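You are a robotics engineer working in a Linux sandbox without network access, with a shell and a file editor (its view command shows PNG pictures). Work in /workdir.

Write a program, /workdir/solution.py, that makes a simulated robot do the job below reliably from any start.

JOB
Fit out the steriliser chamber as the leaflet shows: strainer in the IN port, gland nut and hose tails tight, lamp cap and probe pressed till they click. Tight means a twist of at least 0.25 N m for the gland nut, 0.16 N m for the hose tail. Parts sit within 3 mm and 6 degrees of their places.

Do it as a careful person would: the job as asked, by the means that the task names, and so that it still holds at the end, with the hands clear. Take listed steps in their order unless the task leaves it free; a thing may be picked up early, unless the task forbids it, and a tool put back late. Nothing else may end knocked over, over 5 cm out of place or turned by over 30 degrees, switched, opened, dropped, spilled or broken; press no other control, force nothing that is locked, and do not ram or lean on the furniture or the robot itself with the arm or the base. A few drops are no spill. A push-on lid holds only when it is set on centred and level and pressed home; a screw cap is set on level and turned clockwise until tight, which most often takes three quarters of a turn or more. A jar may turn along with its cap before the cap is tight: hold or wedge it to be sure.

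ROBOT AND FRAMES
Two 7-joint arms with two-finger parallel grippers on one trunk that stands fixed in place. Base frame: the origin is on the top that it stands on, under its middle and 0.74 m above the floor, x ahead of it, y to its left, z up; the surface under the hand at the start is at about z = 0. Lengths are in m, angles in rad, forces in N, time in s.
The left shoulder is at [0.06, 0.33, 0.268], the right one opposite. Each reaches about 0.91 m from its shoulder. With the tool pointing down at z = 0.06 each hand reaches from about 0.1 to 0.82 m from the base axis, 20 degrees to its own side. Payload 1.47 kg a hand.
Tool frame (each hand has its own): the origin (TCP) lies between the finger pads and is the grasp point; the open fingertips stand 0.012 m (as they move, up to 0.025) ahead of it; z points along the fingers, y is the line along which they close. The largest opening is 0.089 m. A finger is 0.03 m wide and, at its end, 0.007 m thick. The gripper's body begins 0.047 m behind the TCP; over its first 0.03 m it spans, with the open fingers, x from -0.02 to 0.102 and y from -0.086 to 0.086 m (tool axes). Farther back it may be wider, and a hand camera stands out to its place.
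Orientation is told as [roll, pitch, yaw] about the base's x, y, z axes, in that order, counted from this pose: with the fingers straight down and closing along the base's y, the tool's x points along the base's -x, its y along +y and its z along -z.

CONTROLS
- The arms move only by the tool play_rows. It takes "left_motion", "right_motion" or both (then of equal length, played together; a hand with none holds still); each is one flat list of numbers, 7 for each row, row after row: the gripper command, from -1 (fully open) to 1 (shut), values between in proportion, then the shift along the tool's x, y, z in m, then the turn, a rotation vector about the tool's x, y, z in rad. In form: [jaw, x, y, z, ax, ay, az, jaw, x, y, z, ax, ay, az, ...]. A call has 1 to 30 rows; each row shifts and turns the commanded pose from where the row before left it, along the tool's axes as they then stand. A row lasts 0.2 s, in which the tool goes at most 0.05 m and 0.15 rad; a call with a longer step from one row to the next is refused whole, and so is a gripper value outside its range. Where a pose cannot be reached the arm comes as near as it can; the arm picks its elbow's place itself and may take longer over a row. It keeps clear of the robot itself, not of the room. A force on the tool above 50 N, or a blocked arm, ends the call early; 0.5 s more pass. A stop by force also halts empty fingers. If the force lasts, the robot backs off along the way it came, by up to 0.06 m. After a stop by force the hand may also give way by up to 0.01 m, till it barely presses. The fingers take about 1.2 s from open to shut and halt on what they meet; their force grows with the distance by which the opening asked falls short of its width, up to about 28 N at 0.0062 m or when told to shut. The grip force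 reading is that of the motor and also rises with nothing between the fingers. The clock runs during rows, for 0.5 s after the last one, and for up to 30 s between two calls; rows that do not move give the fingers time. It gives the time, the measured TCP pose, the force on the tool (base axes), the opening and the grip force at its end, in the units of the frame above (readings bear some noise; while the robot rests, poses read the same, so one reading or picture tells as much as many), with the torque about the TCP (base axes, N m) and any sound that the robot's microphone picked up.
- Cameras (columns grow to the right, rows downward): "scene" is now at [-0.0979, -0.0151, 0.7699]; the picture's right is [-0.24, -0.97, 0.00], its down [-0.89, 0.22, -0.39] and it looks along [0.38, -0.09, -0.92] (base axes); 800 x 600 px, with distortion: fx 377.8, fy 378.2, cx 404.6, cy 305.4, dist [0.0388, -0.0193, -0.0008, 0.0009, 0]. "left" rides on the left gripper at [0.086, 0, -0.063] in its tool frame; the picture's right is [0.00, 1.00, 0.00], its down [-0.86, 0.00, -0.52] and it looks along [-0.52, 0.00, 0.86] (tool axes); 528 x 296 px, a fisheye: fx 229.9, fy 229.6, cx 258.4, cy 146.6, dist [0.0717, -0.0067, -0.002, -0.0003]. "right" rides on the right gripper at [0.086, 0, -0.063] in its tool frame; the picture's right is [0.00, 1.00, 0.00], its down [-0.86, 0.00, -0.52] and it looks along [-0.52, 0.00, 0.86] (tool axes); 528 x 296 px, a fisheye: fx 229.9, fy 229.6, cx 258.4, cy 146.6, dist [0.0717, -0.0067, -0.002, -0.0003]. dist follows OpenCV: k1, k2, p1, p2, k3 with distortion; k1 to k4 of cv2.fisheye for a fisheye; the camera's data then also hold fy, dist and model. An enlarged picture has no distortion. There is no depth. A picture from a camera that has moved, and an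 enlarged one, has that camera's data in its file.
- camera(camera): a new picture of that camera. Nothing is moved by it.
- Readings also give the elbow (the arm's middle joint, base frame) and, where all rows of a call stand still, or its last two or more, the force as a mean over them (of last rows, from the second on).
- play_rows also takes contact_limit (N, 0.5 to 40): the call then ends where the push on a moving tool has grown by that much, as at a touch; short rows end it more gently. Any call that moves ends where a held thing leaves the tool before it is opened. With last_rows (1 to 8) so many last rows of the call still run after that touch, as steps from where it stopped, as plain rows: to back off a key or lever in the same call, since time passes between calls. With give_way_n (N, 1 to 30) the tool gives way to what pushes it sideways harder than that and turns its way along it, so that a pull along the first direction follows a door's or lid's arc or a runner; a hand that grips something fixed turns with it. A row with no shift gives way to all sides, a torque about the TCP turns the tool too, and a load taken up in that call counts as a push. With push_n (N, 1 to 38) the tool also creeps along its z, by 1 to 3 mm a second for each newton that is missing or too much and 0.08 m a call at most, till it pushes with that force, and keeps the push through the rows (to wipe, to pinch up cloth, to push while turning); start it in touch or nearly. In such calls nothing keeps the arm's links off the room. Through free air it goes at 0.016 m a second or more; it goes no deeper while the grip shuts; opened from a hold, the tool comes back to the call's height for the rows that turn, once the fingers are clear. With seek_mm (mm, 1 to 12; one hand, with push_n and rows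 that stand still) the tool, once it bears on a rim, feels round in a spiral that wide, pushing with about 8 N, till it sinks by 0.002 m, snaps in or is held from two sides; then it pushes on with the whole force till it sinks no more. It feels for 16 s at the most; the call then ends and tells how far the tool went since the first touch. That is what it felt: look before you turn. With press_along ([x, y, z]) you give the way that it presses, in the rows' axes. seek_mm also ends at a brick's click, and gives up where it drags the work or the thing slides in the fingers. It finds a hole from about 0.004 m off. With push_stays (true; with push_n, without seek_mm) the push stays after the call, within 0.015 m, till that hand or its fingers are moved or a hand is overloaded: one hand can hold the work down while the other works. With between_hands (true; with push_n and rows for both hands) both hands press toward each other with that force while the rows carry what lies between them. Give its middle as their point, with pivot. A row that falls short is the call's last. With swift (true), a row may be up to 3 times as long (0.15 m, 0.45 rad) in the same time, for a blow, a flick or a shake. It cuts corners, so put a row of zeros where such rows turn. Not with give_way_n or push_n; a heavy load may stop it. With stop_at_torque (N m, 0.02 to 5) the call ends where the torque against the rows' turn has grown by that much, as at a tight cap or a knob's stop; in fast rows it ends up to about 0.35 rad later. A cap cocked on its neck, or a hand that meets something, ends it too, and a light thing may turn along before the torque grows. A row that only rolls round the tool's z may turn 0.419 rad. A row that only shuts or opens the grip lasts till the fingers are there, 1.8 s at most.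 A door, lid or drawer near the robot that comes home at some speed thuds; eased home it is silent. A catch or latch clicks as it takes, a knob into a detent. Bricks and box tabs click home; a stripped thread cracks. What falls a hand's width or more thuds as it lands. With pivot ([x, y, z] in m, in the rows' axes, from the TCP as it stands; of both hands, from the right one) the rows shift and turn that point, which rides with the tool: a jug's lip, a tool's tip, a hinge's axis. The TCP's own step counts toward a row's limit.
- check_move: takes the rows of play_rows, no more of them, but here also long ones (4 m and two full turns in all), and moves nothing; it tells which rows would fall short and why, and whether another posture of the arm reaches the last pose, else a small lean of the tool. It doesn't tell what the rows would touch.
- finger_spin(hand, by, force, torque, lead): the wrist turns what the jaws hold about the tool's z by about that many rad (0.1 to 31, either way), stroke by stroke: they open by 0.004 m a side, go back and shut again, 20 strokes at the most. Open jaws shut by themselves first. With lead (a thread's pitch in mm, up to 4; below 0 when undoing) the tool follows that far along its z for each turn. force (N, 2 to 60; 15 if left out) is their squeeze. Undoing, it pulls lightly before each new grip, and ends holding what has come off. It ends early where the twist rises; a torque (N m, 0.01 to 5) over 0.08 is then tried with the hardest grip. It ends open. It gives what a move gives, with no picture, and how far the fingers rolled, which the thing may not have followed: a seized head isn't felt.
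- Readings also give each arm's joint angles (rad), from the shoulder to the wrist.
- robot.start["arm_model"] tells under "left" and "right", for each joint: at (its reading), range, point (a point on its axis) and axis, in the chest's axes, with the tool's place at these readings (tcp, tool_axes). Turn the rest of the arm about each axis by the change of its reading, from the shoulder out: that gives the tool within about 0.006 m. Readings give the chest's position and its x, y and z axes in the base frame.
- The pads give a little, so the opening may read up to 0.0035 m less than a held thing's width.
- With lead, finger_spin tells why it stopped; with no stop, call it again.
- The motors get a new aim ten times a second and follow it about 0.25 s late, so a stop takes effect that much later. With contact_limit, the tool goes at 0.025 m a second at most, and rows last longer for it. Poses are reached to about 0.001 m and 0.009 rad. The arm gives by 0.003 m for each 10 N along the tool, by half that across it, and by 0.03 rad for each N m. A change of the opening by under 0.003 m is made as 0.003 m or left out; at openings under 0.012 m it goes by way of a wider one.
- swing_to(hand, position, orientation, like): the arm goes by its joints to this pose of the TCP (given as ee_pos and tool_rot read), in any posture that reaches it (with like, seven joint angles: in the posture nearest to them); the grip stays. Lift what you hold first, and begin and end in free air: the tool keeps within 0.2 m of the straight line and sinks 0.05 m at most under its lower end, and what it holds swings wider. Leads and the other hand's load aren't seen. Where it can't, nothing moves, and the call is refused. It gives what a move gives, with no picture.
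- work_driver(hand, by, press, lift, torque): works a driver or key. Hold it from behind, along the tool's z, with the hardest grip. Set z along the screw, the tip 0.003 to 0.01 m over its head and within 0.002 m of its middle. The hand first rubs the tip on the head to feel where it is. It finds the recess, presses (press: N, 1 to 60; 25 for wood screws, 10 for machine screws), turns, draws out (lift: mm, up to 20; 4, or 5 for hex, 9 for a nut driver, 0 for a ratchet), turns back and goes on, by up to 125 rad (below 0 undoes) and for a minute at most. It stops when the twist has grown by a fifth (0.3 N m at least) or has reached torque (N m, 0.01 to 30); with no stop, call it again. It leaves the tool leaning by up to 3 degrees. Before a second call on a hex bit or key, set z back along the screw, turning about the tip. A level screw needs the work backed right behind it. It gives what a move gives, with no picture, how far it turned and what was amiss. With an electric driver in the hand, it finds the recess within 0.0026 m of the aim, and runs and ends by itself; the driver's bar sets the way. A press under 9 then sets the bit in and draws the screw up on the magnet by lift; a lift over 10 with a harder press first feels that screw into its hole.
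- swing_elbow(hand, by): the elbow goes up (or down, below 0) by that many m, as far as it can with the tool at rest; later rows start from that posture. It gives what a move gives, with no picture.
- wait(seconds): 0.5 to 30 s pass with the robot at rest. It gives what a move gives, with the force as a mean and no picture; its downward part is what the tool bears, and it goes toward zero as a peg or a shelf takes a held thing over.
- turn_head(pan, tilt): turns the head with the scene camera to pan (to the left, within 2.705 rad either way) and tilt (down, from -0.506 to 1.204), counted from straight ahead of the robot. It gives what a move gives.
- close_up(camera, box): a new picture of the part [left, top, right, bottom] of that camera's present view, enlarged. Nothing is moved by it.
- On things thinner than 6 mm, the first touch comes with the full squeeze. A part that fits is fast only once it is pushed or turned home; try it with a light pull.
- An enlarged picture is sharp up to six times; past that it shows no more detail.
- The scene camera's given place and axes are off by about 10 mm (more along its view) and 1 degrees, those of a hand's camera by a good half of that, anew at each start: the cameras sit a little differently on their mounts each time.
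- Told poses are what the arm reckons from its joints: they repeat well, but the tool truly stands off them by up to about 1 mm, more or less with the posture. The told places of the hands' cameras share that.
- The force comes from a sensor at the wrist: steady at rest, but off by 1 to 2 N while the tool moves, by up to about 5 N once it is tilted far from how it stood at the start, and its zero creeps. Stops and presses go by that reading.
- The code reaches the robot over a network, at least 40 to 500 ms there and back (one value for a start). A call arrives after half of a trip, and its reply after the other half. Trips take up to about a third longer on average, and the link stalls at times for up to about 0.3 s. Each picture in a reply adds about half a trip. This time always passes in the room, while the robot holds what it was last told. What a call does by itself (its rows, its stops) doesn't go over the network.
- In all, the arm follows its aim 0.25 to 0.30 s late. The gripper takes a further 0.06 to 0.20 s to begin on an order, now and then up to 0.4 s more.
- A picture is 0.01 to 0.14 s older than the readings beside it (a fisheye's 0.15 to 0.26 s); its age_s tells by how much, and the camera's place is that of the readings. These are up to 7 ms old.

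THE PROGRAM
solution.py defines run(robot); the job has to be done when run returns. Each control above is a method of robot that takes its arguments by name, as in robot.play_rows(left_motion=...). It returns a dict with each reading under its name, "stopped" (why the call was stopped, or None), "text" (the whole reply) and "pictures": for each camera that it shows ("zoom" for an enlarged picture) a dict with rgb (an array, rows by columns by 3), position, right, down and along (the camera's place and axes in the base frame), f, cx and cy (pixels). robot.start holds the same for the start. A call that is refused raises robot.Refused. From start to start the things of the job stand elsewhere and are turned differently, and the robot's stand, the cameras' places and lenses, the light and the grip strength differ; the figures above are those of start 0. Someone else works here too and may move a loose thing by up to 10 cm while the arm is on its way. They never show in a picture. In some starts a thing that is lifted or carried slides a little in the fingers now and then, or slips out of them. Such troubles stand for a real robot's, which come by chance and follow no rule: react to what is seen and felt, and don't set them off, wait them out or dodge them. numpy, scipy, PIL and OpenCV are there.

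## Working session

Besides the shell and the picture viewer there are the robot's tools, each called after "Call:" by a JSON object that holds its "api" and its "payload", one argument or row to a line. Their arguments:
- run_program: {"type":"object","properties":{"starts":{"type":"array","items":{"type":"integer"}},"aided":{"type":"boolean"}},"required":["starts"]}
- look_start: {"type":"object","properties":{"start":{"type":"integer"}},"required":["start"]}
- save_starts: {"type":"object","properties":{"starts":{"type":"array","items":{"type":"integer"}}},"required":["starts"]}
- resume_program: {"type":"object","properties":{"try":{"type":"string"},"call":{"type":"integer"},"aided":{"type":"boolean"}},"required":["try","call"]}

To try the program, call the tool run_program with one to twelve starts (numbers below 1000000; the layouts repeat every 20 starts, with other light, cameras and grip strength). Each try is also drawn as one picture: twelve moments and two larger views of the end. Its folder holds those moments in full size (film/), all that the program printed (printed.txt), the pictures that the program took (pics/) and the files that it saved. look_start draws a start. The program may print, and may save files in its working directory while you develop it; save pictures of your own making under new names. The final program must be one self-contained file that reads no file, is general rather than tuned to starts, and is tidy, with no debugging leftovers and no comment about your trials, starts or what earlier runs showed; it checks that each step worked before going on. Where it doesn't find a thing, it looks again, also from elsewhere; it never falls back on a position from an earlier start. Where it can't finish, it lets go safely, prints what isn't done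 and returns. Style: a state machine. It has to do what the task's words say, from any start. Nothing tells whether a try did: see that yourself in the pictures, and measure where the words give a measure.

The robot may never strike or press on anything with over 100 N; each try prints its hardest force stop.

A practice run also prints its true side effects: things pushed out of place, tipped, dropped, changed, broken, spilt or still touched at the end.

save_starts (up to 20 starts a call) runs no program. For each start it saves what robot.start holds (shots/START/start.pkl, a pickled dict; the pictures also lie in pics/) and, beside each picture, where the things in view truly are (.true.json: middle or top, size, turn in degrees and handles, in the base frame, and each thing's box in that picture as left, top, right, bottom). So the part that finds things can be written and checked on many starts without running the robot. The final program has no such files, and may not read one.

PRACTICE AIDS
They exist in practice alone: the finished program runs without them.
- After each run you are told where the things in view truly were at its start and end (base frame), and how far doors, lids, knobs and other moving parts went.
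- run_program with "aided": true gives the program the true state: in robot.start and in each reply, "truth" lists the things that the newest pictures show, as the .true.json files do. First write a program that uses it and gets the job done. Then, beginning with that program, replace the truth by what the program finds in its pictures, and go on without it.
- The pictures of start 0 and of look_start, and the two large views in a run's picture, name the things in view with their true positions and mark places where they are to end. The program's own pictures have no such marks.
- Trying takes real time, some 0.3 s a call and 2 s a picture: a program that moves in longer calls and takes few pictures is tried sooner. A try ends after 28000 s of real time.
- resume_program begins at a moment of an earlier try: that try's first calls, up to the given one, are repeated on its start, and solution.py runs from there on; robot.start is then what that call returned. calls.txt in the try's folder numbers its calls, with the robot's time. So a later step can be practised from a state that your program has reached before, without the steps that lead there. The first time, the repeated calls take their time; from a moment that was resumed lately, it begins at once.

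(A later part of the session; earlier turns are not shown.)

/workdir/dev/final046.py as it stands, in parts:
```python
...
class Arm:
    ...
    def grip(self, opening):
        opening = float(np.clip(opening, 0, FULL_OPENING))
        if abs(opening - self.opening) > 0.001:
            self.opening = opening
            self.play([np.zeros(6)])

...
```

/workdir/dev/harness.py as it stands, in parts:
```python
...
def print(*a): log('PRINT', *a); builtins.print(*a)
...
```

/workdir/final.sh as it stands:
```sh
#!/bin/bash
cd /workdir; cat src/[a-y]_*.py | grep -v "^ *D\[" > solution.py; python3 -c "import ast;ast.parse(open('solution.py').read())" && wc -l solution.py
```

```bash
cd /workdir; ./final.sh; cut -c1-220 runs/047_start45/printed.txt | grep -v "^   xy"
```

```text
2483 solution.py
{'right_ee_pos': [0.3199, -0.1698, 0.1236], 'right_tool_rot': [0.002, 0.0, -2.636], 'right_contact_force': [-0.3, 0.2, -0.1], 'right_wrist_torque': [-0.02, -0.05, -0.01], 'right_grip_width': 0.0584, 'right_finger_force':
{'name': 'gland nut', 'centre': [0.32, -0.17, 0.108], 'size': [0.05, 0.05, 0.022], 'yaw': -81.0, 'tilt': 0, 'foot_top_z': [0.097, 0.119]}
idle 349.0 yaw -2.636 j7 0.084 T [-0.01, -0.06, -0.01] F [-0.4, 0.2, -0.1] w 0.0584 0.0 None None
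time: 349.0
left_ee_pos: [0.239, 0.6421, 0.3178]
left_tool_rot: [0.0, 0.0, -2.095]
left_contact_force: [0.7, 0.0, 0.5]
left_mean force: [0.62, 0.01, 0.52]
left_wrist_torque: [0.0, 0.1, -0.01]
left_grip_width: 0.0296
left_finger_force: 0.2
left_joint angles: [-1.047, -0.405, -0.003, 2.18, -0.002, 1.367, -0.002]
left_elbow: [0.026, 0.2719, 0.558]
right_ee_pos: [0.3199, -0.1699, 0.1237]
right_tool_rot: [0.002, 0.0, -2.636]
right_contact_force: [-0.4, 0.2, -0.1]
right_mean force: [-0.37, 0.17, -0.04]
right_wrist_torque: [-0.01, -0.06, -0.01]
right_grip_width: 0.0584
right_finger_force: 0.0
right_joint angles: [0.627, -0.408, -0.077, 2.763, -0.045, 0.787, 0.084]
right_elbow: [0.007, -0.373, 0.558]
chest position: [-0.0, 0.0001, 0.2679]
chest axes: [[1.0, 0.0, 0.0], [0.0, 1.0, 0.0], [0.0, 0.0, 1.0]]
head pan, tilt: [0.0, 1.098]
shut 350.9 yaw -2.641 j7 0.089 T [-0.08, -0.11, -0.06] F [-0.7, 1.1, -0.1] w 0.0492 27.5 None None
   waits [-0.37, 0.05, -0.1, -0.09, -0.18, 0.09, 0.1, 0.1] [-2.641, -2.641, -2.641, -2.641, -2.639, -2.639, -2.639, -2.639]
   wait3 364.9 yaw -2.636 j7 0.084 T [0.4, 0.32, -0.01] F [0.5, -0.8, 0.0] w 0.0484 25.8 None None
   still 366.9 yaw -2.636 j7 0.084 T [0.3, 0.28, -0.05] F [0.6, -0.3, -0.1] w 0.0484 25.8 None None
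    {'name': 'gland nut', 'centre': [0.32, -0.17, 0.108], 'size': [0.05, 0.05, 0.022], 'yaw': -77.0, 'tilt': 0, 'foot_top_z': [0.097, 0.119]}
step 1 368.4 yaw -2.665 j7 0.11 T [0.47, 0.35, 0.32] F [-0.3, -0.6, 0.0] w 0.0484 25.6 None None
   waits [0.11, 0.11, -0.06, -0.06, -0.05, 0.11, -0.05, 0.21] [-2.672, -2.672, -2.672, -2.672, -2.672, -2.672, -2.672, -2.672]
   wait3 382.1 yaw -2.67 j7 0.115 T [-0.7, -0.48, -0.17] F [0.0, 1.7, -0.1] w 0.0484 25.4 None None
   still 384.1 yaw -2.67 j7 0.115 T [-0.67, -0.48, -0.21] F [0.0, 1.5, 0.1] w 0.0484 26.3 None None
    {'name': 'gland nut', 'centre': [0.32, -0.17, 0.108], 'size': [0.05, 0.05, 0.022], 'yaw': -78.0, 'tilt': 0, 'foot_top_z': [0.097, 0.119]}
step 2 385.7 yaw -2.695 j7 0.136 T [-0.65, -0.46, -0.09] F [0.2, 1.9, -0.1] w 0.0484 25.7 None None
   waits [-0.18, 0.22, 0.23, -0.12, -0.19, 0.25, 0.24, 0.16] [-2.697, -2.697, -2.697, -2.697, -2.697, -2.697, -2.697, -2.697]
   wait3 399.5 yaw -2.697 j7 0.14 T [0.02, -0.05, -0.1] F [0.2, -0.2, 0.0] w 0.0484 26.0 None None
   still 401.5 yaw -2.697 j7 0.14 T [0.73, 0.28, 0.22] F [0.2, -1.0, 0.1] w 0.0484 25.9 None None
    {'name': 'gland nut', 'centre': [0.32, -0.17, 0.108], 'size': [0.05, 0.05, 0.022], 'yaw': -79.0, 'tilt': 0, 'foot_top_z': [0.097, 0.119]}
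step 3 403.0 yaw -2.717 j7 0.157 T [-0.68, -0.42, 0.09] F [0.3, 1.4, 0.1] w 0.0484 26.1 None None
   waits [-0.22, -0.23, 0.31, 0.35, 0.34, 0.31, -0.22, -0.26] [-2.726, -2.726, -2.726, -2.726, -2.726, -2.726, -2.726, -2.726]
   wait3 416.8 yaw -2.726 j7 0.166 T [0.75, 0.25, 0.35] F [-0.3, -1.2, 0.0] w 0.0484 25.7 None None
   still 418.8 yaw -2.726 j7 0.166 T [0.74, 0.27, 0.35] F [-0.3, -1.1, 0.1] w 0.0484 26.0 None None
time: 418.8
left_ee_pos: [0.239, 0.6421, 0.3178]
left_tool_rot: [0.0, 0.0, -2.095]
left_contact_force: [0.9, 0.0, 0.6]
left_mean force: [0.97, -0.06, 0.54]
left_wrist_torque: [0.0, 0.12, -0.01]
left_grip_width: 0.0296
left_finger_force: 0.2
left_joint angles: [-1.047, -0.405, -0.003, 2.18, -0.002, 1.367, -0.002]
left_elbow: [0.026, 0.2719, 0.558]
right_ee_pos: [0.3199, -0.1695, 0.123]
right_tool_rot: [0.002, 0.0, -2.726]
right_contact_force: [-0.3, -1.1, 0.1]
right_mean force: [-0.5, -0.03, 0.07]
right_wrist_torque: [0.74, 0.27, 0.35]
right_grip_width: 0.0484
right_finger_force: 26.0
right_joint angles: [0.611, -0.407, -0.059, 2.763, -0.037, 0.784, 0.166]
right_elbow: [0.006, -0.371, 0.5579]
right joints allow a turn about the tool's z of: [3.665, -4.014]
chest position: [-0.0, 0.0001, 0.2679]
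chest axes: [[1.0, 0.0, 0.0], [0.0, 1.0, 0.0], [0.0, 0.0, 1.0]]
head pan, tilt: [0.0, 1.098]
    {'name': 'gland nut', 'centre': [0.32, -0.17, 0.108], 'size': [0.05, 0.05, 0.022], 'yaw': -81.0, 'tilt': 0, 'foot_top_z': [0.097, 0.119]}
step 4 420.2 yaw -2.742 j7 0.182 T [-0.65, -0.35, 0.27] F [0.1, 1.2, 0.1] w 0.0484 25.4 None None
   waits [0.39, -0.06, 0.23, 0.22, -0.09, 0.33, 0.22, 0.34] [-2.753, -2.754, -2.754, -2.754, -2.754, -2.754, -2.754, -2.754]
   wait3 434.0 yaw -2.754 j7 0.192 T [0.05, -0.03, -0.07] F [-0.3, -0.6, 0.1] w 0.0484 26.1 None None
   still 436.0 yaw -2.754 j7 0.19 T [0.0, -0.03, 0.21] F [-0.8, 0.2, 0.1] w 0.0484 25.9 None None
    {'name': 'gland nut', 'centre': [0.32, -0.17, 0.108], 'size': [0.05, 0.05, 0.022], 'yaw': -82.0, 'tilt': 0, 'foot_top_z': [0.097, 0.119]}
step 5 437.6 yaw -2.775 j7 0.211 T [-0.71, -0.34, 0.18] F [0.4, 1.2, 0.1] w 0.0484 26.2 None None
   waits [0.45, -0.19, -0.13, -0.13, -0.13, -0.18, -0.18, 0.4] [-2.784, -2.784, -2.785, -2.785, -2.785, -2.785, -2.785, -2.785]
   wait3 451.5 yaw -2.785 j7 0.218 T [-0.75, -0.25, -0.2] F [-1.5, 0.6, 0.1] w 0.0484 26.0 None None
   still 453.5 yaw -2.785 j7 0.218 T [0.3, 0.03, 0.4] F [-1.7, -0.6, 0.3] w 0.0484 25.9 None None
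    {'name': 'gland nut', 'centre': [0.32, -0.17, 0.108], 'size': [0.05, 0.05, 0.022], 'yaw': -84.0, 'tilt': 0, 'foot_top_z': [0.097, 0.119]}
step 6 454.9 yaw -2.798 j7 0.232 T [-0.29, -0.24, 0.47] F [-1.0, -1.5, 0.2] w 0.0484 25.8 None None
   waits [0.46, 0.51, -0.04, 0.5, 0.08, 0.35, -0.05, -0.05] [-2.812, -2.813, -2.813, -2.813, -2.813, -2.813, -2.813, -2.813]
   wait3 468.8 yaw -2.813 j7 0.246 T [-0.75, -0.19, -0.05] F [-0.9, 0.9, 0.0] w 0.0484 25.9 None None
   still 470.8 yaw -2.813 j7 0.246 T [0.06, -0.05, 0.06] F [-0.9, -0.9, 0.1] w 0.0484 25.8 None None
    {'name': 'gland nut', 'centre': [0.32, -0.17, 0.108], 'size': [0.05, 0.05, 0.022], 'yaw': -85.0, 'tilt': 0, 'foot_top_z': [0.097, 0.119]}
step 7 473.0 yaw -2.834 j7 0.265 T [-0.69, -0.22, 0.18] F [1.1, 1.7, -2.2] w 0.0484 26.3 None None
   waits [0.59, 0.02, 0.56, -0.05, -0.05, -0.05, -0.01, -0.06] [-2.838, -2.84, -2.84, -2.84, -2.841, -2.841, -2.841, -2.841]
   wait3 486.8 yaw -2.841 j7 0.271 T [0.3, 0.02, 0.55] F [-2.0, -0.7, 0.0] w 0.0488 25.9 None None
   still 488.8 yaw -2.841 j7 0.271 T [0.3, 0.02, 0.55] F [-2.0, -0.7, 0.1] w 0.0488 25.9 None None
    {'name': 'gland nut', 'centre': [0.32, -0.17, 0.108], 'size': [0.05, 0.05, 0.022], 'yaw': -86.0, 'tilt': 0, 'foot_top_z': [0.097, 0.119]}
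step 8 490.3 yaw -2.849 j7 0.279 T [0.09, 0.03, 0.94] F [-3.6, -1.1, 0.1] w 0.0488 25.9 None None
   waits [0.59, 0.23, 0.15, 0.12, 0.13, 0.13, 0.09, 0.52] [-2.859, -2.862, -2.866, -2.866, -2.866, -2.866, -2.866, -2.866]
   wait3 504.2 yaw -2.866 j7 0.293 T [-0.46, -0.1, 0.08] F [-2.9, 1.4, -0.1] w 0.0488 26.2 None None
   still 506.2 yaw -2.866 j7 0.291 T [0.19, 0.0, 0.52] F [-2.9, 0.7, 0.0] w 0.0488 26.3 None None
    {'name': 'gland nut', 'centre': [0.32, -0.17, 0.108], 'size': [0.05, 0.05, 0.022], 'yaw': -87.0, 'tilt': 0, 'foot_top_z': [0.097, 0.119]}
step 9 507.6 yaw -2.882 j7 0.305 T [-0.02, -0.08, 0.9] F [-0.2, -0.5, -0.1] w 0.0488 26.7 None None
   waits [0.6, 0.61, 0.58, 0.14, 0.56, 0.5, 0.06, 0.54] [-2.892, -2.897, -2.899, -2.899, -2.901, -2.901, -2.901, -2.901]
   wait3 521.4 yaw -2.901 j7 0.323 T [0.2, -0.01, 0.5] F [-1.3, -0.5, -0.1] w 0.0492 27.1 None None
   still 523.4 yaw -2.901 j7 0.323 T [-0.49, -0.08, 0.06] F [-1.2, 0.2, -0.1] w 0.0492 27.5 None None
    {'name': 'gland nut', 'centre': [0.32, -0.17, 0.108], 'size': [0.05, 0.05, 0.022], 'yaw': -87.0, 'tilt': 0, 'foot_top_z': [0.097, 0.119]}
step 10 525.6 yaw -2.917 j7 0.344 T [0.04, -0.03, 0.73] F [-1.1, -1.1, 1.8] w 0.0492 27.4 None None
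   waits [0.27, 0.49, 0.11, 0.11, 0.03, 0.34, 0.03, 0.1] [-2.922, -2.925, -2.927, -2.927, -2.929, -2.929, -2.929, -2.929]
   wait3 539.4 yaw -2.929 j7 0.354 T [0.01, -0.04, 0.31] F [0.6, 0.0, -0.1] w 0.0492 28.1 None None
   still 541.4 yaw -2.929 j7 0.354 T [0.02, -0.03, 0.31] F [0.6, -0.1, 0.0] w 0.0492 27.4 None None
    {'name': 'gland nut', 'centre': [0.32, -0.17, 0.108], 'size': [0.05, 0.05, 0.022], 'yaw': -87.0, 'tilt': 0, 'foot_top_z': [0.097, 0.119]}
step 11 542.9 yaw -2.941 j7 0.361 T [0.02, -0.08, 0.83] F [0.0, -1.0, 0.2] w 0.0492 27.7 None None
   waits [0.68, 0.18, 0.36, 0.09, 0.08, 0.09, 0.39, 0.39] [-2.951, -2.957, -2.96, -2.96, -2.96, -2.962, -2.962, -2.962]
   wait3 556.7 yaw -2.962 j7 0.38 T [0.09, -0.07, 0.09] F [-1.1, -1.0, 0.1] w 0.0496 27.7 None None
   still 558.7 yaw -2.962 j7 0.38 T [0.61, -0.04, 0.39] F [-1.4, -1.4, 0.2] w 0.0496 28.0 None None
    {'name': 'gland nut', 'centre': [0.32, -0.17, 0.108], 'size': [0.05, 0.05, 0.022], 'yaw': -88.0, 'tilt': 0, 'foot_top_z': [0.097, 0.119]}
step 12 560.1 yaw -2.973 j7 0.389 T [0.17, -0.07, 0.76] F [-0.2, -1.5, -0.1] w 0.0496 28.1 None None
   waits [0.51, 0.2, 0.41, 0.07, -0.03, 0.25, 0.35, -0.05] [-2.983, -2.988, -2.99, -2.991, -2.991, -2.991, -2.991, -2.991]
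   wait3 573.9 yaw -2.991 j7 0.407 T [0.04, -0.07, 0.25] F [-0.6, -0.1, -0.1] w 0.0496 27.3 None None
   still 575.9 yaw -2.991 j7 0.407 T [0.15, -0.09, 0.04] F [-0.7, -0.9, 0.0] w 0.0496 27.7 None None
    {'name': 'gland nut', 'centre': [0.32, -0.17, 0.108], 'size': [0.05, 0.05, 0.022], 'yaw': -88.0, 'tilt': 0, 'foot_top_z': [0.097, 0.119]}
step 13 578.1 yaw -3.009 j7 0.422 T [0.06, -0.03, 0.66] F [-3.0, 0.1, 0.1] w 0.0496 27.5 None None
   waits [0.15, 0.42, -0.01, -0.08, 0.39, 0.37, -0.09, -0.07] [-3.016, -3.021, -3.022, -3.022, -3.024, -3.024, -3.024, -3.024]
   wait3 592.0 yaw -3.024 j7 0.436 T [-0.42, -0.08, -0.12] F [-2.8, 1.2, 0.2] w 0.0496 28.1 None None
   still 594.1 yaw -3.024 j7 0.436 T [0.28, 0.01, 0.33] F [-3.1, 0.4, 0.2] w 0.0496 27.9 None None
    {'name': 'gland nut', 'centre': [0.32, -0.17, 0.108], 'size': [0.05, 0.05, 0.022], 'yaw': -88.0, 'tilt': 0, 'foot_top_z': [0.097, 0.119]}
step 14 595.5 yaw -3.039 j7 0.45 T [0.05, -0.06, 0.7] F [-0.3, -0.6, -0.3] w 0.05 27.5 None None
   waits [0.59, 0.09, 0.35, 0.37, 0.3, 0.33, -0.17, -0.18] [-3.049, -3.053, -3.056, -3.056, -3.058, -3.058, -3.058, -3.058]
   wait3 609.4 yaw -3.058 j7 0.468 T [0.22, -0.03, 0.27] F [-1.3, -0.2, 0.4] w 0.05 28.0 None None
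   still 611.4 yaw -3.058 j7 0.468 T [-0.45, -0.09, -0.19] F [-1.1, 0.4, 0.2] w 0.05 28.2 None None
    {'name': 'gland nut', 'centre': [0.32, -0.17, 0.108], 'size': [0.05, 0.05, 0.022], 'yaw': -88.0, 'tilt': 0, 'foot_top_z': [0.097, 0.119]}
step 15 612.8 yaw -3.066 j7 0.475 T [0.22, -0.02, 0.6] F [-3.0, -0.2, 0.3] w 0.05 27.8 None None
   waits [0.47, 0.41, 0.0, 0.0, -0.13, -0.14, 0.15, -0.18] [-3.075, -3.079, -3.084, -3.086, -3.087, -3.087, -3.087, -3.087]
   wait3 626.6 yaw -3.087 j7 0.499 T [0.01, -0.03, 0.13] F [-0.4, 0.1, 0.1] w 0.05 27.3 None None
   still 628.6 yaw -3.087 j7 0.499 T [-0.47, -0.12, -0.18] F [-0.6, 0.6, 0.2] w 0.05 28.0 None None
    {'name': 'gland nut', 'centre': [0.32, -0.17, 0.108], 'size': [0.05, 0.05, 0.022], 'yaw': -88.0, 'tilt': 0, 'foot_top_z': [0.097, 0.119]}
step 16 630.0 yaw -3.096 j7 0.508 T [0.13, -0.08, 0.63] F [-0.5, -0.5, 0.1] w 0.05 27.8 None None
   waits [0.52, 0.28, 0.26, -0.1, -0.15, 0.23, -0.1, -0.21] [-3.105, -3.109, -3.114, -3.115, -3.117, -3.117, -3.119, -3.119]
   wait3 643.9 yaw -3.119 j7 0.529 T [0.14, -0.09, -0.12] F [-1.3, -0.6, 0.0] w 0.05 27.9 None None
   still 646.0 yaw -3.119 j7 0.529 T [0.62, -0.02, 0.18] F [-1.4, -1.1, 0.0] w 0.05 27.7 None None
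    {'name': 'gland nut', 'centre': [0.32, -0.17, 0.108], 'size': [0.05, 0.05, 0.022], 'yaw': -88.0, 'tilt': 0, 'foot_top_z': [0.097, 0.119]}
step 17 648.2 yaw -3.135 j7 0.543 T [-0.25, -0.11, 0.28] F [-1.7, -1.2, 3.0] w 0.05 27.9 None None
   waits [0.35, 0.19, 0.13, 0.17, -0.2, -0.24, -0.16, -0.15] [-3.14, 3.142, 3.14, 3.138, 3.138, 3.136, 3.136, 3.136]
   wait3 662.0 yaw 3.136 j7 0.553 T [0.03, -0.08, 0.06] F [0.3, 0.0, 0.0] w 0.05 27.0 None None
   still 664.0 yaw 3.136 j7 0.553 T [-0.47, -0.15, -0.26] F [0.3, 0.7, 0.1] w 0.05 27.3 None None
    {'name': 'gland nut', 'centre': [0.32, -0.17, 0.108], 'size': [0.05, 0.05, 0.022], 'yaw': -88.0, 'tilt': 0, 'foot_top_z': [0.097, 0.119]}
step 18 665.4 yaw 3.122 j7 0.567 T [0.08, -0.11, 0.54] F [-0.5, -0.9, 0.2] w 0.05 28.2 None None
   waits [0.23, 0.26, -0.14, -0.18, 0.02, -0.21, 0.02, 0.01] [3.114, 3.108, 3.105, 3.103, 3.103, 3.103, 3.103, 3.103]
   wait3 679.3 yaw 3.103 j7 0.585 T [-0.49, -0.11, -0.31] F [-0.6, 0.7, -0.2] w 0.0496 27.8 None None
   still 681.2 yaw 3.103 j7 0.585 T [0.15, -0.08, -0.21] F [-0.8, -0.6, -0.1] w 0.0496 27.4 None None
    {'name': 'gland nut', 'centre': [0.32, -0.17, 0.108], 'size': [0.05, 0.05, 0.022], 'yaw': -88.0, 'tilt': 0, 'foot_top_z': [0.097, 0.119]}
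step 19 683.4 yaw 3.084 j7 0.602 T [-0.21, -0.14, 0.06] F [-1.0, -0.3, 0.0] w 0.0496 27.9 None None
   waits [-0.15, 0.13, -0.36, 0.16, 0.08, -0.37, -0.36, 0.1] [3.079, 3.075, 3.073, 3.072, 3.07, 3.07, 3.07, 3.068]
   wait3 697.3 yaw 3.068 j7 0.613 T [-0.44, -0.07, -0.4] F [-2.9, 1.0, -0.1] w 0.0496 28.1 None None
   still 699.3 yaw 3.068 j7 0.613 T [0.62, 0.04, 0.09] F [-3.1, -0.3, -0.1] w 0.0496 28.2 None None
    {'name': 'gland nut', 'centre': [0.32, -0.17, 0.108], 'size': [0.05, 0.05, 0.022], 'yaw': -88.0, 'tilt': 0, 'foot_top_z': [0.097, 0.119]}
step 20 700.8 yaw 3.056 j7 0.625 T [0.06, -0.08, 0.43] F [-0.5, -0.5, -0.4] w 0.0496 27.6 None None
   waits [-0.05, 0.05, -0.23, -0.27, -0.39, -0.4, 0.0, 0.01] [3.045, 3.04, 3.039, 3.037, 3.037, 3.037, 3.037, 3.037]
   wait3 714.6 yaw 3.037 j7 0.642 T [0.12, -0.07, -0.29] F [-1.0, -0.4, -0.2] w 0.0492 27.6 None None
   still 716.6 yaw 3.037 j7 0.642 T [0.11, -0.07, -0.3] F [-1.1, -0.3, -0.2] w 0.0492 28.3 None None
    {'name': 'gland nut', 'centre': [0.32, -0.17, 0.108], 'size': [0.05, 0.05, 0.022], 'yaw': -88.0, 'tilt': 0, 'foot_top_z': [0.097, 0.119]}
step 21 718.8 yaw 3.019 j7 0.658 T [0.23, -0.07, 0.19] F [-1.6, -1.7, 2.4] w 0.0492 28.0 None None
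   waits [-0.1, -0.03, -0.32, -0.36, -0.43, -0.37, -0.39, -0.47] [3.014, 3.011, 3.007, 3.007, 3.005, 3.005, 3.005, 3.005]
   wait3 732.7 yaw 3.005 j7 0.67 T [0.61, -0.04, -0.06] F [0.2, -0.9, -0.1] w 0.0492 27.3 None None
   still 734.8 yaw 3.005 j7 0.67 T [0.01, -0.09, -0.19] F [0.0, 0.3, -0.2] w 0.0492 27.3 None None
    {'name': 'gland nut', 'centre': [0.32, -0.17, 0.108], 'size': [0.05, 0.05, 0.022], 'yaw': -87.0, 'tilt': 0, 'foot_top_z': [0.097, 0.119]}
open 736.6 yaw 3.014 j7 0.661 T [0.06, -0.09, 0.0] F [-0.7, -0.3, 0.0] w 0.058 0.0 None None
after 738.5 yaw 3.014 j7 0.663 T [0.05, -0.09, 0.01] F [-0.7, -0.3, 0.0] w 0.058 0.0 None None
{'name': 'gland nut', 'centre': [0.32, -0.17, 0.108], 'size': [0.05, 0.05, 0.022], 'yaw': -87.0, 'tilt': 0, 'foot_top_z': [0.097, 0.119]}
```

```bash
cd /workdir; cat > dev/tq.py <<'EOF'
import re, sys, glob, numpy as np
pat = re.compile(r"# (\d+) ([\d.]+) play_ (\w) \((\d+), \[(.*?)\], \[(.*?)\]\) (.*?) ?p \[(.*?)\] \[(.*?)\] F \[(.*?)\] T \[(.*?)\] w ([\d.]+) ([\d.]+)")
want = sys.argv[1]
for f in sorted(glob.glob('runs/04[45]_*/log.txt')):
    rows = []
    for l in open(f):
        if l.startswith('STATE screw'): rows = []
        m = pat.search(l)
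        if m:
            rows.append(dict(n=int(m[1]), rows=int(m[4]), rot=float(m[6].split(',')[2]), opt=m[7], yaw=float(m[9].split(',')[2]), T=[float(x) for x in m[11].split(',')], w=float(m[12]), f=float(m[13]), stop='stopped' in l))
        if l.startswith('SCREWED') and want in l:
            first = next(i for i, r in enumerate(rows) if r['stop'] and r['rows'] > 0 and i > 3)
            out = []
            aim = None
            for i in range(first - 5, len(rows)):
                r = rows[i]
                if r['opt'] and r['f'] > 5: out.append(f"[{'STOP' if r['stop'] else 'full'} {r['T'][2]:.2f} d={((rows[i-1]['yaw']-r['yaw'])%(2*np.pi)):.2f}]")
                elif r['f'] > 5 and r['rot'] == 0: aim = rows[i-1]['yaw']; out.append(f"grip({r['T'][2]:.2f},w{r['w']*1e3:.1f})")
                elif r['f'] > 5:
                    aim -= 0.03
                    out.append(f"{r['T'][2]:.2f}/{((r['yaw']-aim+np.pi)%(2*np.pi)-np.pi)/0.03:.2f}/{r['w']*1e3:.1f}")
            print(f.split('/')[1], l.split('[')[1].split()[0], ' '.join(out))
EOF
python3 dev/tq.py nut
```

```text
044_start21 19.12 grip(0.00,w49.6) [full -0.01 d=2.85] grip(-0.01,w49.3) [STOP -0.02 d=0.17] grip(-0.02,w49.9) 0.11/0.23/49.9 0.27/0.10/49.9 0.14/0.33/49.9 0.50/0.40/49.9 0.50/0.53/49.6 0.45/0.67/49.6 -0.03/0.27/49.6 0.39/0.50/49.3 grip(-0.11,w49.9) [STOP -0.51 d=0.05] grip(0.30,w49.6) 0.62/0.70/49.6 0.74/0.77/49.6 0.68/0.80/49.9
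044_start22 19.21 grip(0.00,w49.3) [full 0.04 d=2.85] grip(0.00,w49.5) [STOP -0.10 d=0.18] grip(-0.08,w50.0) 0.19/0.07/50.0 0.24/0.30/50.0 0.40/0.37/50.0 0.32/0.57/50.0 0.29/0.17/50.0 0.39/0.47/50.0 0.38/0.50/49.5 0.33/0.43/49.5 0.19/0.20/49.3 0.12/0.33/49.3 0.15/0.30/48.8 0.23/0.37/48.5 0.47/0.53/48.5 0.56/0.67/48.5
044_start23 19. grip(0.01,w50.0) [full -0.05 d=2.85] grip(-0.01,w49.1) [STOP -0.10 d=1.26] grip(-0.20,w49.6) 0.20/0.20/49.1 0.10/0.07/49.1 0.10/0.13/48.9 -0.03/0.17/48.4 0.38/0.23/48.4 0.19/0.40/48.4 0.36/0.53/48.4 0.39/0.53/48.4
044_start26 19.41 [full -0.02 d=2.85] grip(0.03,w49.7) [STOP 0.00 d=0.18] grip(0.01,w50.0) 0.05/-0.07/50.0 0.09/0.07/50.0 0.32/0.20/50.0 0.40/0.20/50.0 0.37/0.20/50.0 0.37/0.33/49.7 0.37/0.17/49.7 0.30/0.07/49.3 0.15/-0.03/49.3 0.18/0.00/49.0 0.40/0.30/48.2 grip(-0.13,w49.7) [STOP -0.35 d=0.04] grip(-0.06,w49.7) 0.61/0.53/49.7 0.58/0.70/49.7 0.62/0.77/49.7 0.59/0.73/50.0 0.42/0.20/50.0 0.53/0.57/50.0 0.44/0.33/50.0 0.43/0.30/49.7 grip(0.01,w49.3) [STOP -0.30 d=0.01] grip(0.28,w49.3) 0.69/0.67/49.7
044_start27 18.95 grip(-0.01,w49.1) [full 0.02 d=2.85] grip(-0.01,w49.7) [STOP 0.01 d=0.67] grip(-0.04,w49.9) -0.03/0.00/49.9 0.25/0.13/49.9 0.18/0.13/49.9 0.37/0.20/49.9 0.55/0.50/49.9 0.58/0.47/49.9
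044_start28 19.45 grip(0.01,w49.7) [full 0.04 d=2.86] grip(0.00,w48.7) [STOP 0.03 d=0.18] grip(0.00,w49.7) 0.07/0.07/49.7 0.01/0.20/49.7 0.32/0.30/49.7 0.40/0.47/49.7 0.40/0.47/49.7 0.32/0.47/49.2 0.26/0.27/49.2 0.24/0.37/48.7 0.08/0.33/48.5 0.40/0.50/48.5 grip(-0.15,w49.9) [STOP -0.29 d=0.01] grip(0.16,w49.9) 0.12/0.37/49.9 0.47/0.50/49.9 0.48/0.43/49.9 0.53/0.57/49.9 0.38/0.63/49.7 0.32/0.60/49.7 0.38/0.27/49.2 0.28/0.40/49.2 0.20/0.17/48.7 0.51/0.63/48.5 grip(0.08,w49.9) [STOP -0.16 d=0.01] grip(-0.06,w49.9) 0.42/0.27/49.9 0.64/0.67/49.9
044_start31 0.23 grip(-0.06,w49.6) [STOP -0.15 d=0.01] grip(0.04,w49.6) 0.17/0.10/49.6 0.35/0.23/49.6 0.37/0.33/49.6 0.25/0.13/49.1 0.24/0.17/48.9 0.23/0.13/48.9 0.34/0.20/48.4 0.48/0.50/48.4
044_start34 19.53 [full -0.04 d=2.85] grip(0.03,w50.0) [STOP -0.22 d=0.49] grip(0.06,w50.0) 0.28/0.33/50.0 0.34/0.37/50.0 0.47/0.53/49.6 0.42/0.60/49.6 0.33/0.63/49.6 0.31/0.57/49.1 0.28/0.37/48.9 0.26/0.37/48.9 0.53/0.43/48.4 0.22/0.63/48.4 0.71/0.80/48.4 grip(0.21,w50.0) [STOP -0.45 d=0.01] grip(-0.15,w50.0) 0.68/0.77/50.0 0.62/0.60/50.0 0.61/0.67/50.0 0.57/0.63/50.0 0.44/0.70/50.0 0.33/0.60/49.6 -0.04/0.13/49.1 0.25/0.43/49.1 0.25/0.27/48.9 0.35/0.17/48.4 0.69/0.70/48.4 grip(0.18,w50.0) [STOP -0.22 d=0.02] grip(0.19,w50.0) 0.69/0.80/50.0 0.67/0.77/50.0
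044_start35 19.02 grip(0.02,w49.7) [full -0.01 d=2.84] grip(0.01,w49.7) [STOP -0.22 d=0.18] grip(0.07,w49.7) 0.37/0.53/49.1 0.21/0.37/49.1 0.24/0.33/48.9 0.64/0.57/48.4 0.66/0.63/48.4 0.66/0.70/48.4 0.77/0.83/48.4 0.80/0.97/48.4
044_start37 18.92 grip(-0.01,w48.8) [full 0.04 d=2.85] grip(-0.03,w50.0) [STOP -0.05 d=0.17] grip(-0.01,w50.0) 0.00/0.07/50.0 0.23/0.20/50.0 0.38/0.27/50.0 0.47/0.53/50.0 0.53/0.60/50.0
044_start38 0.12 grip(0.00,w50.0) [STOP -0.07 d=0.03] grip(0.00,w50.0) 0.26/0.33/50.0 0.38/0.40/50.0 0.39/0.47/50.0
044_start39 0.23 grip(-0.13,w49.5) [STOP -0.09 d=0.01] grip(-0.11,w49.5) 0.18/-0.03/49.5 0.23/0.20/49.1 0.20/0.03/49.1 0.15/0.10/48.8 0.05/0.23/48.4 0.35/0.30/48.4 0.35/0.40/48.4 0.59/0.40/48.4
045_start44 19.08 grip(0.01,w49.6) [STOP 0.06 d=0.18] grip(-0.06,w50.0) 0.20/0.20/50.0 0.09/0.33/50.0 0.40/0.33/50.0 0.52/0.60/50.0 0.50/0.77/50.0 0.54/0.70/50.0 0.49/0.60/50.0 0.49/0.57/50.0 0.44/0.50/49.6 grip(0.00,w49.2) [STOP -0.25 d=0.01] grip(0.36,w48.8) 0.86/1.10/48.8
045_start45 18.95 [full 0.01 d=2.85] grip(-0.01,w49.6) [STOP -0.40 d=0.19] grip(0.04,w49.2) 0.26/0.17/48.8 0.21/0.23/48.8 0.54/0.53/48.4 0.22/0.60/48.4 0.81/0.63/48.4
045_start47 18.92 [full 0.02 d=2.85] grip(-0.03,w49.9) [STOP -0.42 d=0.19] grip(-0.32,w48.8) 0.22/0.43/48.8 0.32/0.80/48.3 0.32/0.80/48.3 0.40/0.80/48.3
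045_start49 18.92 grip(-0.01,w49.6) [STOP -0.38 d=0.20] grip(-0.42,w49.1) 0.18/0.50/49.1 0.24/0.33/48.9 0.35/0.50/48.4 0.61/0.80/48.4
045_start51 19.02 [full 0.01 d=2.85] grip(-0.01,w48.4) [STOP -0.33 d=0.20] grip(0.17,w50.0) 0.25/0.40/50.0 0.44/0.50/49.6 0.40/0.43/49.6 0.11/0.03/49.2 0.28/0.27/49.2 0.23/0.23/48.8 0.38/0.30/48.4
045_start52 18.94 [full 0.06 d=2.85] grip(0.03,w50.0) [STOP -0.10 d=0.19] grip(0.16,w49.7) -0.06/0.30/49.7 0.30/0.37/49.7 0.29/0.43/49.7 0.64/0.73/49.7 0.63/0.80/49.7
045_start53 18.9 grip(-0.01,w49.6) [STOP -0.06 d=0.19] grip(0.03,w50.0) 0.15/0.20/50.0 0.22/0.20/50.0 0.30/0.20/50.0 0.40/0.40/50.0
045_start54 19.11 grip(0.01,w48.2) [STOP -0.26 d=0.71] grip(0.15,w49.7) 0.33/0.40/49.7 0.33/0.43/49.7 0.32/0.37/49.7 -0.05/0.13/49.3 0.22/0.40/49.0 0.20/0.27/49.0 0.06/0.53/48.2 0.31/0.53/48.2 0.22/0.67/48.2 0.75/0.80/48.2
045_start56 18.89 grip(0.01,w50.0) [STOP -0.06 d=0.17] grip(-0.01,w49.7) 0.13/0.13/49.7 0.31/0.20/49.7 0.37/0.37/49.7 0.39/0.40/49.7
045_start58 18.9 grip(0.02,w49.6) [STOP -0.21 d=0.17] grip(-0.16,w49.3) 0.10/0.13/48.7 0.24/0.20/48.4 0.55/0.60/48.4 0.67/0.63/48.4
045_start80 19.06 [full 0.00 d=2.84] grip(0.01,w48.8) [STOP -0.09 d=0.48] grip(-0.01,w48.5) 0.16/0.13/48.5 0.17/0.13/48.5 0.23/0.27/48.5 0.24/0.27/48.5 0.31/0.40/48.5 0.45/0.40/48.5
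```

```bash
cd /workdir; python3 dev/tq.py "on OUT" | cut -c1-420
```

```text
044_start21 18.8 [full 0.02 d=2.40] grip(0.01,w31.7) [STOP -0.12 d=0.23] grip(-0.01,w31.7) 0.13/0.30/31.7 0.17/0.20/31.7 0.19/0.13/31.7 0.15/0.20/31.2 0.20/0.33/31.2 0.20/0.03/31.2 0.20/0.07/31.2 0.26/0.33/31.2 0.27/0.20/31.2
044_start22 18.71 [full 0.03 d=1.30] grip(0.00,w31.5) [STOP -0.14 d=0.90] grip(-0.03,w30.7) 0.16/0.17/30.7 0.17/0.13/30.7 0.18/0.27/30.7 0.18/0.03/30.7 0.23/0.40/30.7 0.24/0.23/30.7 0.26/0.37/30.7
044_start23 18.92 grip(0.01,w32.1) [full 0.01 d=2.00] grip(0.01,w32.1) [STOP -0.14 d=1.47] grip(0.01,w31.6) 0.16/0.10/31.6 0.18/0.13/31.6 0.16/0.10/31.6 0.13/0.10/31.6 0.06/-0.00/31.2 0.14/0.13/31.2 0.19/0.20/31.2 0.19/0.17/31.2 0.23/0.17/31.2 0.24/0.17/31.2 0.23/0.20/31.2 0.28/0.27/31.2 0.30/0.10/30.8 0.26/0.17/30.8 0.30/0.23/30.8
044_start26 18.95 grip(0.02,w32.0) [full 0.05 d=1.81] grip(0.02,w31.0) [STOP -0.13 d=1.23] grip(0.01,w32.0) 0.15/0.13/32.0 0.17/0.07/32.0 0.20/0.20/32.0 0.22/0.07/32.0 0.19/0.13/32.0 0.24/0.17/32.0 0.21/0.20/31.7 0.20/0.03/31.7 0.13/0.03/31.7 0.11/0.03/31.3 0.26/0.23/31.3 0.25/0.23/31.3 0.29/0.13/31.3 0.30/0.20/31.3
044_start27 18.74 grip(0.00,w31.7) [full 0.00 d=2.40] grip(-0.01,w31.7) [STOP -0.18 d=0.23] grip(0.01,w31.7) 0.16/0.27/31.7 0.17/0.20/31.7 0.19/0.33/31.7 0.20/0.33/31.7 0.21/0.37/31.7 0.25/0.27/31.7 0.28/0.33/31.7
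044_start28 18.74 grip(-0.04,w31.2) [full 0.01 d=2.40] grip(-0.01,w31.7) [STOP -0.17 d=0.53] grip(0.00,w31.7) 0.15/0.07/31.7 0.16/0.20/31.7 0.17/0.20/31.7 0.20/0.20/31.7 0.23/0.27/31.7 0.24/0.37/31.7 0.26/0.37/31.7
044_start31 18.87 grip(-0.03,w32.1) [full 0.01 d=1.40] grip(-0.05,w31.6) [STOP -0.17 d=1.03] grip(-0.02,w31.6) 0.15/0.03/31.6 0.14/0.13/31.6 0.18/0.10/31.6 0.20/0.07/31.6 0.17/0.00/31.6 0.12/-0.03/31.2 0.20/0.03/31.2 0.22/0.03/31.2 0.24/0.10/31.2 0.26/0.03/31.2 0.27/0.07/30.8
044_start34 18.89 grip(-0.02,w31.6) [full 0.03 d=1.91] grip(-0.01,w32.1) [STOP -0.08 d=1.00] grip(0.00,w31.6) 0.16/0.27/31.6 0.16/0.13/31.6 0.18/0.20/31.6 0.19/0.30/31.6 0.19/0.23/31.6 0.17/0.23/31.6 0.20/0.27/31.6 0.12/0.17/31.2 0.24/0.27/31.2 0.22/0.33/31.2 0.24/0.23/31.2 0.29/0.43/31.2 0.28/0.27/31.2
044_start35 18.69 grip(0.00,w30.7) [full 0.03 d=2.51] grip(0.03,w31.7) [STOP -0.01 d=2.03] grip(0.02,w31.7) 0.16/0.17/31.7 0.20/0.13/31.7 0.21/0.23/31.7 0.23/0.07/31.7 0.27/0.10/31.7
044_start37 0.18 grip(0.01,w31.6) [STOP -0.16 d=0.03] grip(0.01,w31.6) 0.18/0.33/31.6 0.20/0.17/31.6 0.22/0.23/31.6 0.24/0.30/31.6 0.26/0.30/31.6
044_start38 19.42 grip(0.00,w31.3) [full 0.02 d=2.40] grip(0.03,w31.6) [STOP -0.09 d=1.71] grip(0.03,w30.9) 0.14/0.20/30.9 0.18/0.17/30.9 0.20/0.23/30.9 0.22/0.30/30.9 0.24/0.37/30.9 0.26/0.30/30.9 0.28/0.27/30.9
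044_start39 18.87 grip(-0.05,w31.2) [full -0.01 d=2.39] grip(-0.01,w32.0) [STOP -0.19 d=0.86] grip(-0.01,w31.6) 0.17/0.20/31.6 0.17/0.20/31.6 0.17/0.07/31.6 0.18/0.10/31.6 0.18/0.13/31.6 0.11/0.07/31.2 0.05/0.10/31.2 0.23/0.10/31.2 0.24/0.10/31.2 0.27/0.10/31.2
045_start44 18.76 [full 0.04 d=2.10] grip(0.00,w31.2) [STOP -0.13 d=0.31] grip(0.02,w31.9) 0.16/0.23/31.9 0.17/0.07/31.9 0.19/0.20/31.9 0.22/0.23/31.9 0.23/0.40/31.9 0.26/0.30/31.9 0.26/0.37/31.9 0.30/0.23/31.9
045_start45 18.71 [full -0.03 d=2.29] grip(0.03,w32.0) [STOP -0.16 d=1.16] grip(0.02,w31.2) 0.17/0.20/31.2 0.18/0.10/31.2 0.20/0.27/31.2 0.23/0.17/31.2 0.26/0.20/31.2
045_start47 18.82 [full 0.02 d=1.90] grip(-0.02,w31.3) [STOP -0.12 d=0.21] grip(0.00,w32.0) 0.11/0.23/32.0 0.13/0.20/32.0 0.15/0.20/32.0 0.17/0.27/32.0 0.19/0.20/32.0 0.21/0.30/32.0 0.22/0.37/32.0 0.23/0.37/32.0 0.23/0.43/32.0 0.28/0.40/32.0
045_start49 19.94 [full 0.02 d=2.40] grip(0.00,w31.6) [STOP -0.19 d=1.29] grip(-0.01,w31.6) 0.18/0.30/31.6 0.19/0.27/31.6 0.21/0.13/31.6 0.20/0.27/31.6 0.24/0.33/31.6 0.18/0.30/31.6 0.14/0.30/31.2 0.00/0.10/31.2 grip(-0.01,w32.1) [STOP -0.27 d=0.02] grip(-0.01,w32.1) 0.22/0.47/32.1 0.26/0.23/32.1 0.29/0.33/32.1
045_start51 18.74 [full -0.02 d=2.00] grip(-0.03,w32.0) [STOP -0.09 d=1.19] grip(-0.01,w31.6) 0.14/0.30/31.6 0.15/0.20/31.6 0.17/0.20/31.6 0.20/0.30/31.6 0.18/0.37/31.6 0.21/0.43/31.6 0.23/0.37/31.6 0.28/0.43/32.0
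045_start52 18.76 [full 0.00 d=2.10] grip(0.02,w30.8) [STOP -0.13 d=1.38] grip(0.03,w31.7) 0.19/0.37/31.7 0.21/0.13/31.7 0.22/0.20/31.7 0.24/0.20/31.7 0.27/0.30/31.7 0.28/0.40/31.7
045_start53 18.77 [full 0.07 d=2.40] grip(0.03,w31.4) [STOP -0.11 d=0.26] grip(0.08,w31.1) 0.20/0.37/31.1 0.21/0.37/31.1 0.22/0.13/31.1 0.25/0.27/31.1 0.26/0.17/31.1 0.30/0.17/31.1 0.31/0.23/31.1
045_start54 18.73 [full 0.03 d=2.39] grip(0.02,w32.0) [STOP -0.16 d=1.02] grip(0.00,w32.0) 0.16/0.30/32.0 0.18/0.33/32.0 0.21/0.27/32.0 0.21/0.17/32.0 0.24/0.37/32.0 0.21/0.37/32.0 0.28/0.43/32.0
045_start56 18.87 [full 0.03 d=2.40] grip(0.00,w31.1) [STOP -0.15 d=1.04] grip(0.01,w31.1) 0.16/0.27/31.1 0.16/0.27/31.1 0.17/0.20/31.1 0.21/0.23/31.1 0.22/0.40/31.1 0.23/0.37/31.1 0.23/0.37/31.1 0.26/0.33/31.1 0.25/0.40/31.1 0.28/0.33/31.1 0.29/0.40/31.1
045_start58 18.94 [full 0.04 d=2.50] grip(0.01,w31.9) [STOP -0.15 d=2.04] grip(-0.01,w31.6) 0.15/0.17/31.6 0.13/0.07/31.6 0.11/0.07/31.6 0.04/-0.03/31.3 0.11/0.17/31.3 0.17/0.10/31.3 0.18/0.13/31.3 0.20/0.13/31.3 0.21/0.17/31.3 0.24/0.13/31.3 0.24/0.23/31.3 0.27/0.23/31.3 0.27/0.27/30.7
045_start80 19.5 [full -0.01 d=2.40] grip(0.01,w32.0) [STOP -0.16 d=1.76] grip(0.00,w30.7) 0.16/0.27/30.7 0.14/0.20/30.7 0.17/0.30/30.7 0.22/0.17/31.4 0.22/0.17/31.4 0.25/0.23/31.4 0.24/0.37/31.4 0.28/0.33/31.4
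```

```bash
cd /workdir; cat > dev/t2.py <<'EOF'
import numpy as np
def run(robot):
    def nut():
        t = robot.camera(camera='right').get('truth') or []
        n = [q for q in t if q['name'] == 'gland nut']
        return n and n[0]['yaw']
    shut = 1 - 2 * 0.041 / 0.089
    opened = 1 - 2 * 0.058 / 0.089
    def row(jaw, a=0.0, n=1):
        return robot.play_rows(right_motion=[jaw, 0, 0, 0, 0, 0, a] * n)
    def show(tag, r):
        print(tag, r['time'], 'yaw', r['right_tool_rot'][2], 'T', r['right_wrist_torque'], 'w', r['right_grip_width'], r['right_finger_force'], r.get('heard'), r['stopped'])
    def extra(r): return [l for l in r['text'].split('\n') if not l.startswith(('left_', 'right_', 'chest', 'head', 'time'))]
    r = robot.check_move(right_motion=[opened, 0, 0, 0, 0, 0, 0]); print(list(r.keys()), r['text'])
    print(nut())
    show('shut', row(shut))
    show('back', row(shut, -0.05, 9)); print(nut())
    show('open', row(opened)); show('shut', row(shut)); print(nut())
    for i in range(32):
        show(f'step {i}', row(shut, 0.02))
        w = [robot.wait(seconds=0.5) for _ in range(5)]
        print('   waits', [q['right_wrist_torque'][2] for q in w], w[-1]['right_tool_rot'][2], 'nut', nut())
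    show('open', row(opened)); print(nut())
    show('shut', row(shut))
    show('back', row(shut, -0.05, 14)); print(nut())
    show('open', row(opened)); print(nut())
    for tq in (0.15, 0.25, 0.35, 0.5, 0.7):
        r = robot.finger_spin(hand='right', by=1.5, torque=tq, lead=2)
        show(f'spin {tq}', r); print(extra(r)); print(nut())
EOF
cp dev/t2.py solution.py; python3 -c "import ast;ast.parse(open('solution.py').read())"
```

```text
(no output)
```

Call:
{"api": "resume_program", "payload": {
  "try": "045_start45",
  "call": 158,
  "aided": true
}}

```text
start 45: the program ran to its end; ended at 682 s after 249 calls; force stops 0; side effects: none; picture: runs/048_start45/film.png
truly, at the start (base frame, m): quartz sleeve middle [0.194, 0.188, 0.056], turned -55.0 degrees; sleeve seal middle [0.334, -0.496, 0.004], turned 28.0 degrees; purple lamp middle [0.225, 0.143, 0.065], turned -55.0 degrees; inlet strainer middle [0.166, -0.022, 0.016], turned 2.0 degrees; gland nut middle [0.332, -0.324, 0.011], turned -142.0 degrees; lamp cap middle [0.172, -0.518, 0.016], turned -30.0 degrees; hose tail middle [0.181, -0.452, 0.016], turned 56.0 degrees; hose tail middle [0.212, -0.332, 0.016], turned -39.0 degrees; temperature probe middle [0.354, 0.036, 0.01], turned -104.0 degrees; leaflet middle [0.555, -0.24, 0.133], turned -93.0 degrees; lamp block middle [0.237, 0.127, 0.014], turned -55.0 degrees
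truly, at the end (base frame, m): quartz sleeve middle [0.32, -0.171, 0.068], turned 4.0 degrees; sleeve seal middle [0.32, -0.17, 0.109], turned 34.0 degrees; purple lamp middle [0.225, 0.143, 0.065], turned -55.0 degrees; inlet strainer middle [0.166, -0.022, 0.016], turned 2.0 degrees; gland nut middle [0.32, -0.17, 0.108], turned -89.0 degrees; lamp cap middle [0.172, -0.518, 0.016], turned -30.0 degrees; hose tail middle [0.181, -0.452, 0.016], turned 56.0 degrees; hose tail middle [0.212, -0.332, 0.016], turned -39.0 degrees; temperature probe middle [0.354, 0.036, 0.01], turned -104.0 degrees; leaflet middle [0.555, -0.24, 0.133], turned -93.0 degrees; lamp block middle [0.237, 0.127, 0.014], turned -55.0 degrees
, 0.21, -0.06, 0.21, 0.07] -2.671 nut -78.0
step 24 542.2 yaw -2.683 T [-0.19, -0.26, -0.12] w 0.0484 25.4 None None
   waits [-0.19, 0.24, 0.23, 0.22, -0.23] -2.691 nut -79.0
step 25 549.9 yaw -2.704 T [-0.61, -0.45, -0.03] w 0.0484 25.5 None None
   waits [0.17, -0.19, -0.11, 0.23, 0.25] -2.707 nut -80.0
step 26 557.5 yaw -2.721 T [-0.1, -0.22, 0.12] w 0.0484 25.9 None None
   waits [0.36, -0.24, -0.24, 0.35, -0.22] -2.73 nut -81.0
step 27 565.2 yaw -2.74 T [0.68, 0.18, 0.51] w 0.0484 25.4 None None
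   waits [0.25, -0.2, 0.32, 0.31, -0.2] -2.749 nut -82.0
step 28 572.9 yaw -2.758 T [0.17, -0.07, 0.35] w 0.0484 26.0 None None
   waits [-0.04, 0.36, -0.16, 0.25, 0.25] -2.768 nut -83.0
step 29 580.6 yaw -2.779 T [0.68, 0.11, 0.71] w 0.0484 25.9 None None
   waits [0.48, 0.51, 0.42, 0.48, -0.17] -2.791 nut -84.0
step 30 588.3 yaw -2.794 T [0.29, -0.03, 0.65] w 0.0484 26.6 None None
   waits [0.55, 0.53, -0.04, 0.49, 0.52] -2.805 nut -84.0
step 31 596.0 yaw -2.812 T [0.72, 0.03, 0.77] w 0.0484 25.9 None None
   waits [0.58, 0.41, 0.4, -0.02, 0.11] -2.822 nut -85.0
open 604.1 yaw -2.833 T [0.06, -0.07, 0.0] w 0.0576 0.0 None None
-85.0
shut 606.6 yaw -2.827 T [0.18, -0.07, 0.04] w 0.0488 27.0 None None
back 610.2 yaw -2.136 T [0.05, -0.11, -0.01] w 0.0484 26.6 None None
-47.0
open 612.0 yaw -2.136 T [0.06, -0.13, -0.01] w 0.0576 0.1 None None
-47.0
spin 0.15 626.9 yaw -2.246 T [0.08, -0.12, -0.01] w 0.0716 0.0 None the twist at the wrist rose to the torque asked for
['fingers rolled: 0.524', 'strokes: 2', 'stopped: the twist at the wrist rose to the torque asked for']
-84.0
spin 0.25 640.2 yaw -2.262 T [0.06, -0.13, 0.0] w 0.0716 0.0 None the twist at the wrist rose to the torque asked for
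['fingers rolled: 0.0', 'strokes: 2', 'stopped: the twist at the wrist rose to the torque asked for']
-86.0
spin 0.35 653.9 yaw -2.276 T [0.09, -0.09, 0.0] w 0.0716 0.2 None the twist at the wrist rose to the torque asked for
['fingers rolled: 0.0', 'strokes: 2', 'stopped: the twist at the wrist rose to the torque asked for']
-86.0
spin 0.5 667.9 yaw -2.328 T [0.1, -0.09, 0.0] w 0.0716 0.0 None the twist at the wrist rose to the torque asked for
['fingers rolled: 0.0', 'strokes: 2', 'stopped: the twist at the wrist rose to the torque asked for']
-89.0
spin 0.7 681.5 yaw -2.358 T [0.09, -0.07, -0.01] w 0.0716 0.1 None the twist at the wrist rose to the torque asked for
['fingers rolled: 0.0', 'strokes: 2', 'stopped: the twist at the wrist rose to the torque asked for']
-89.0
```

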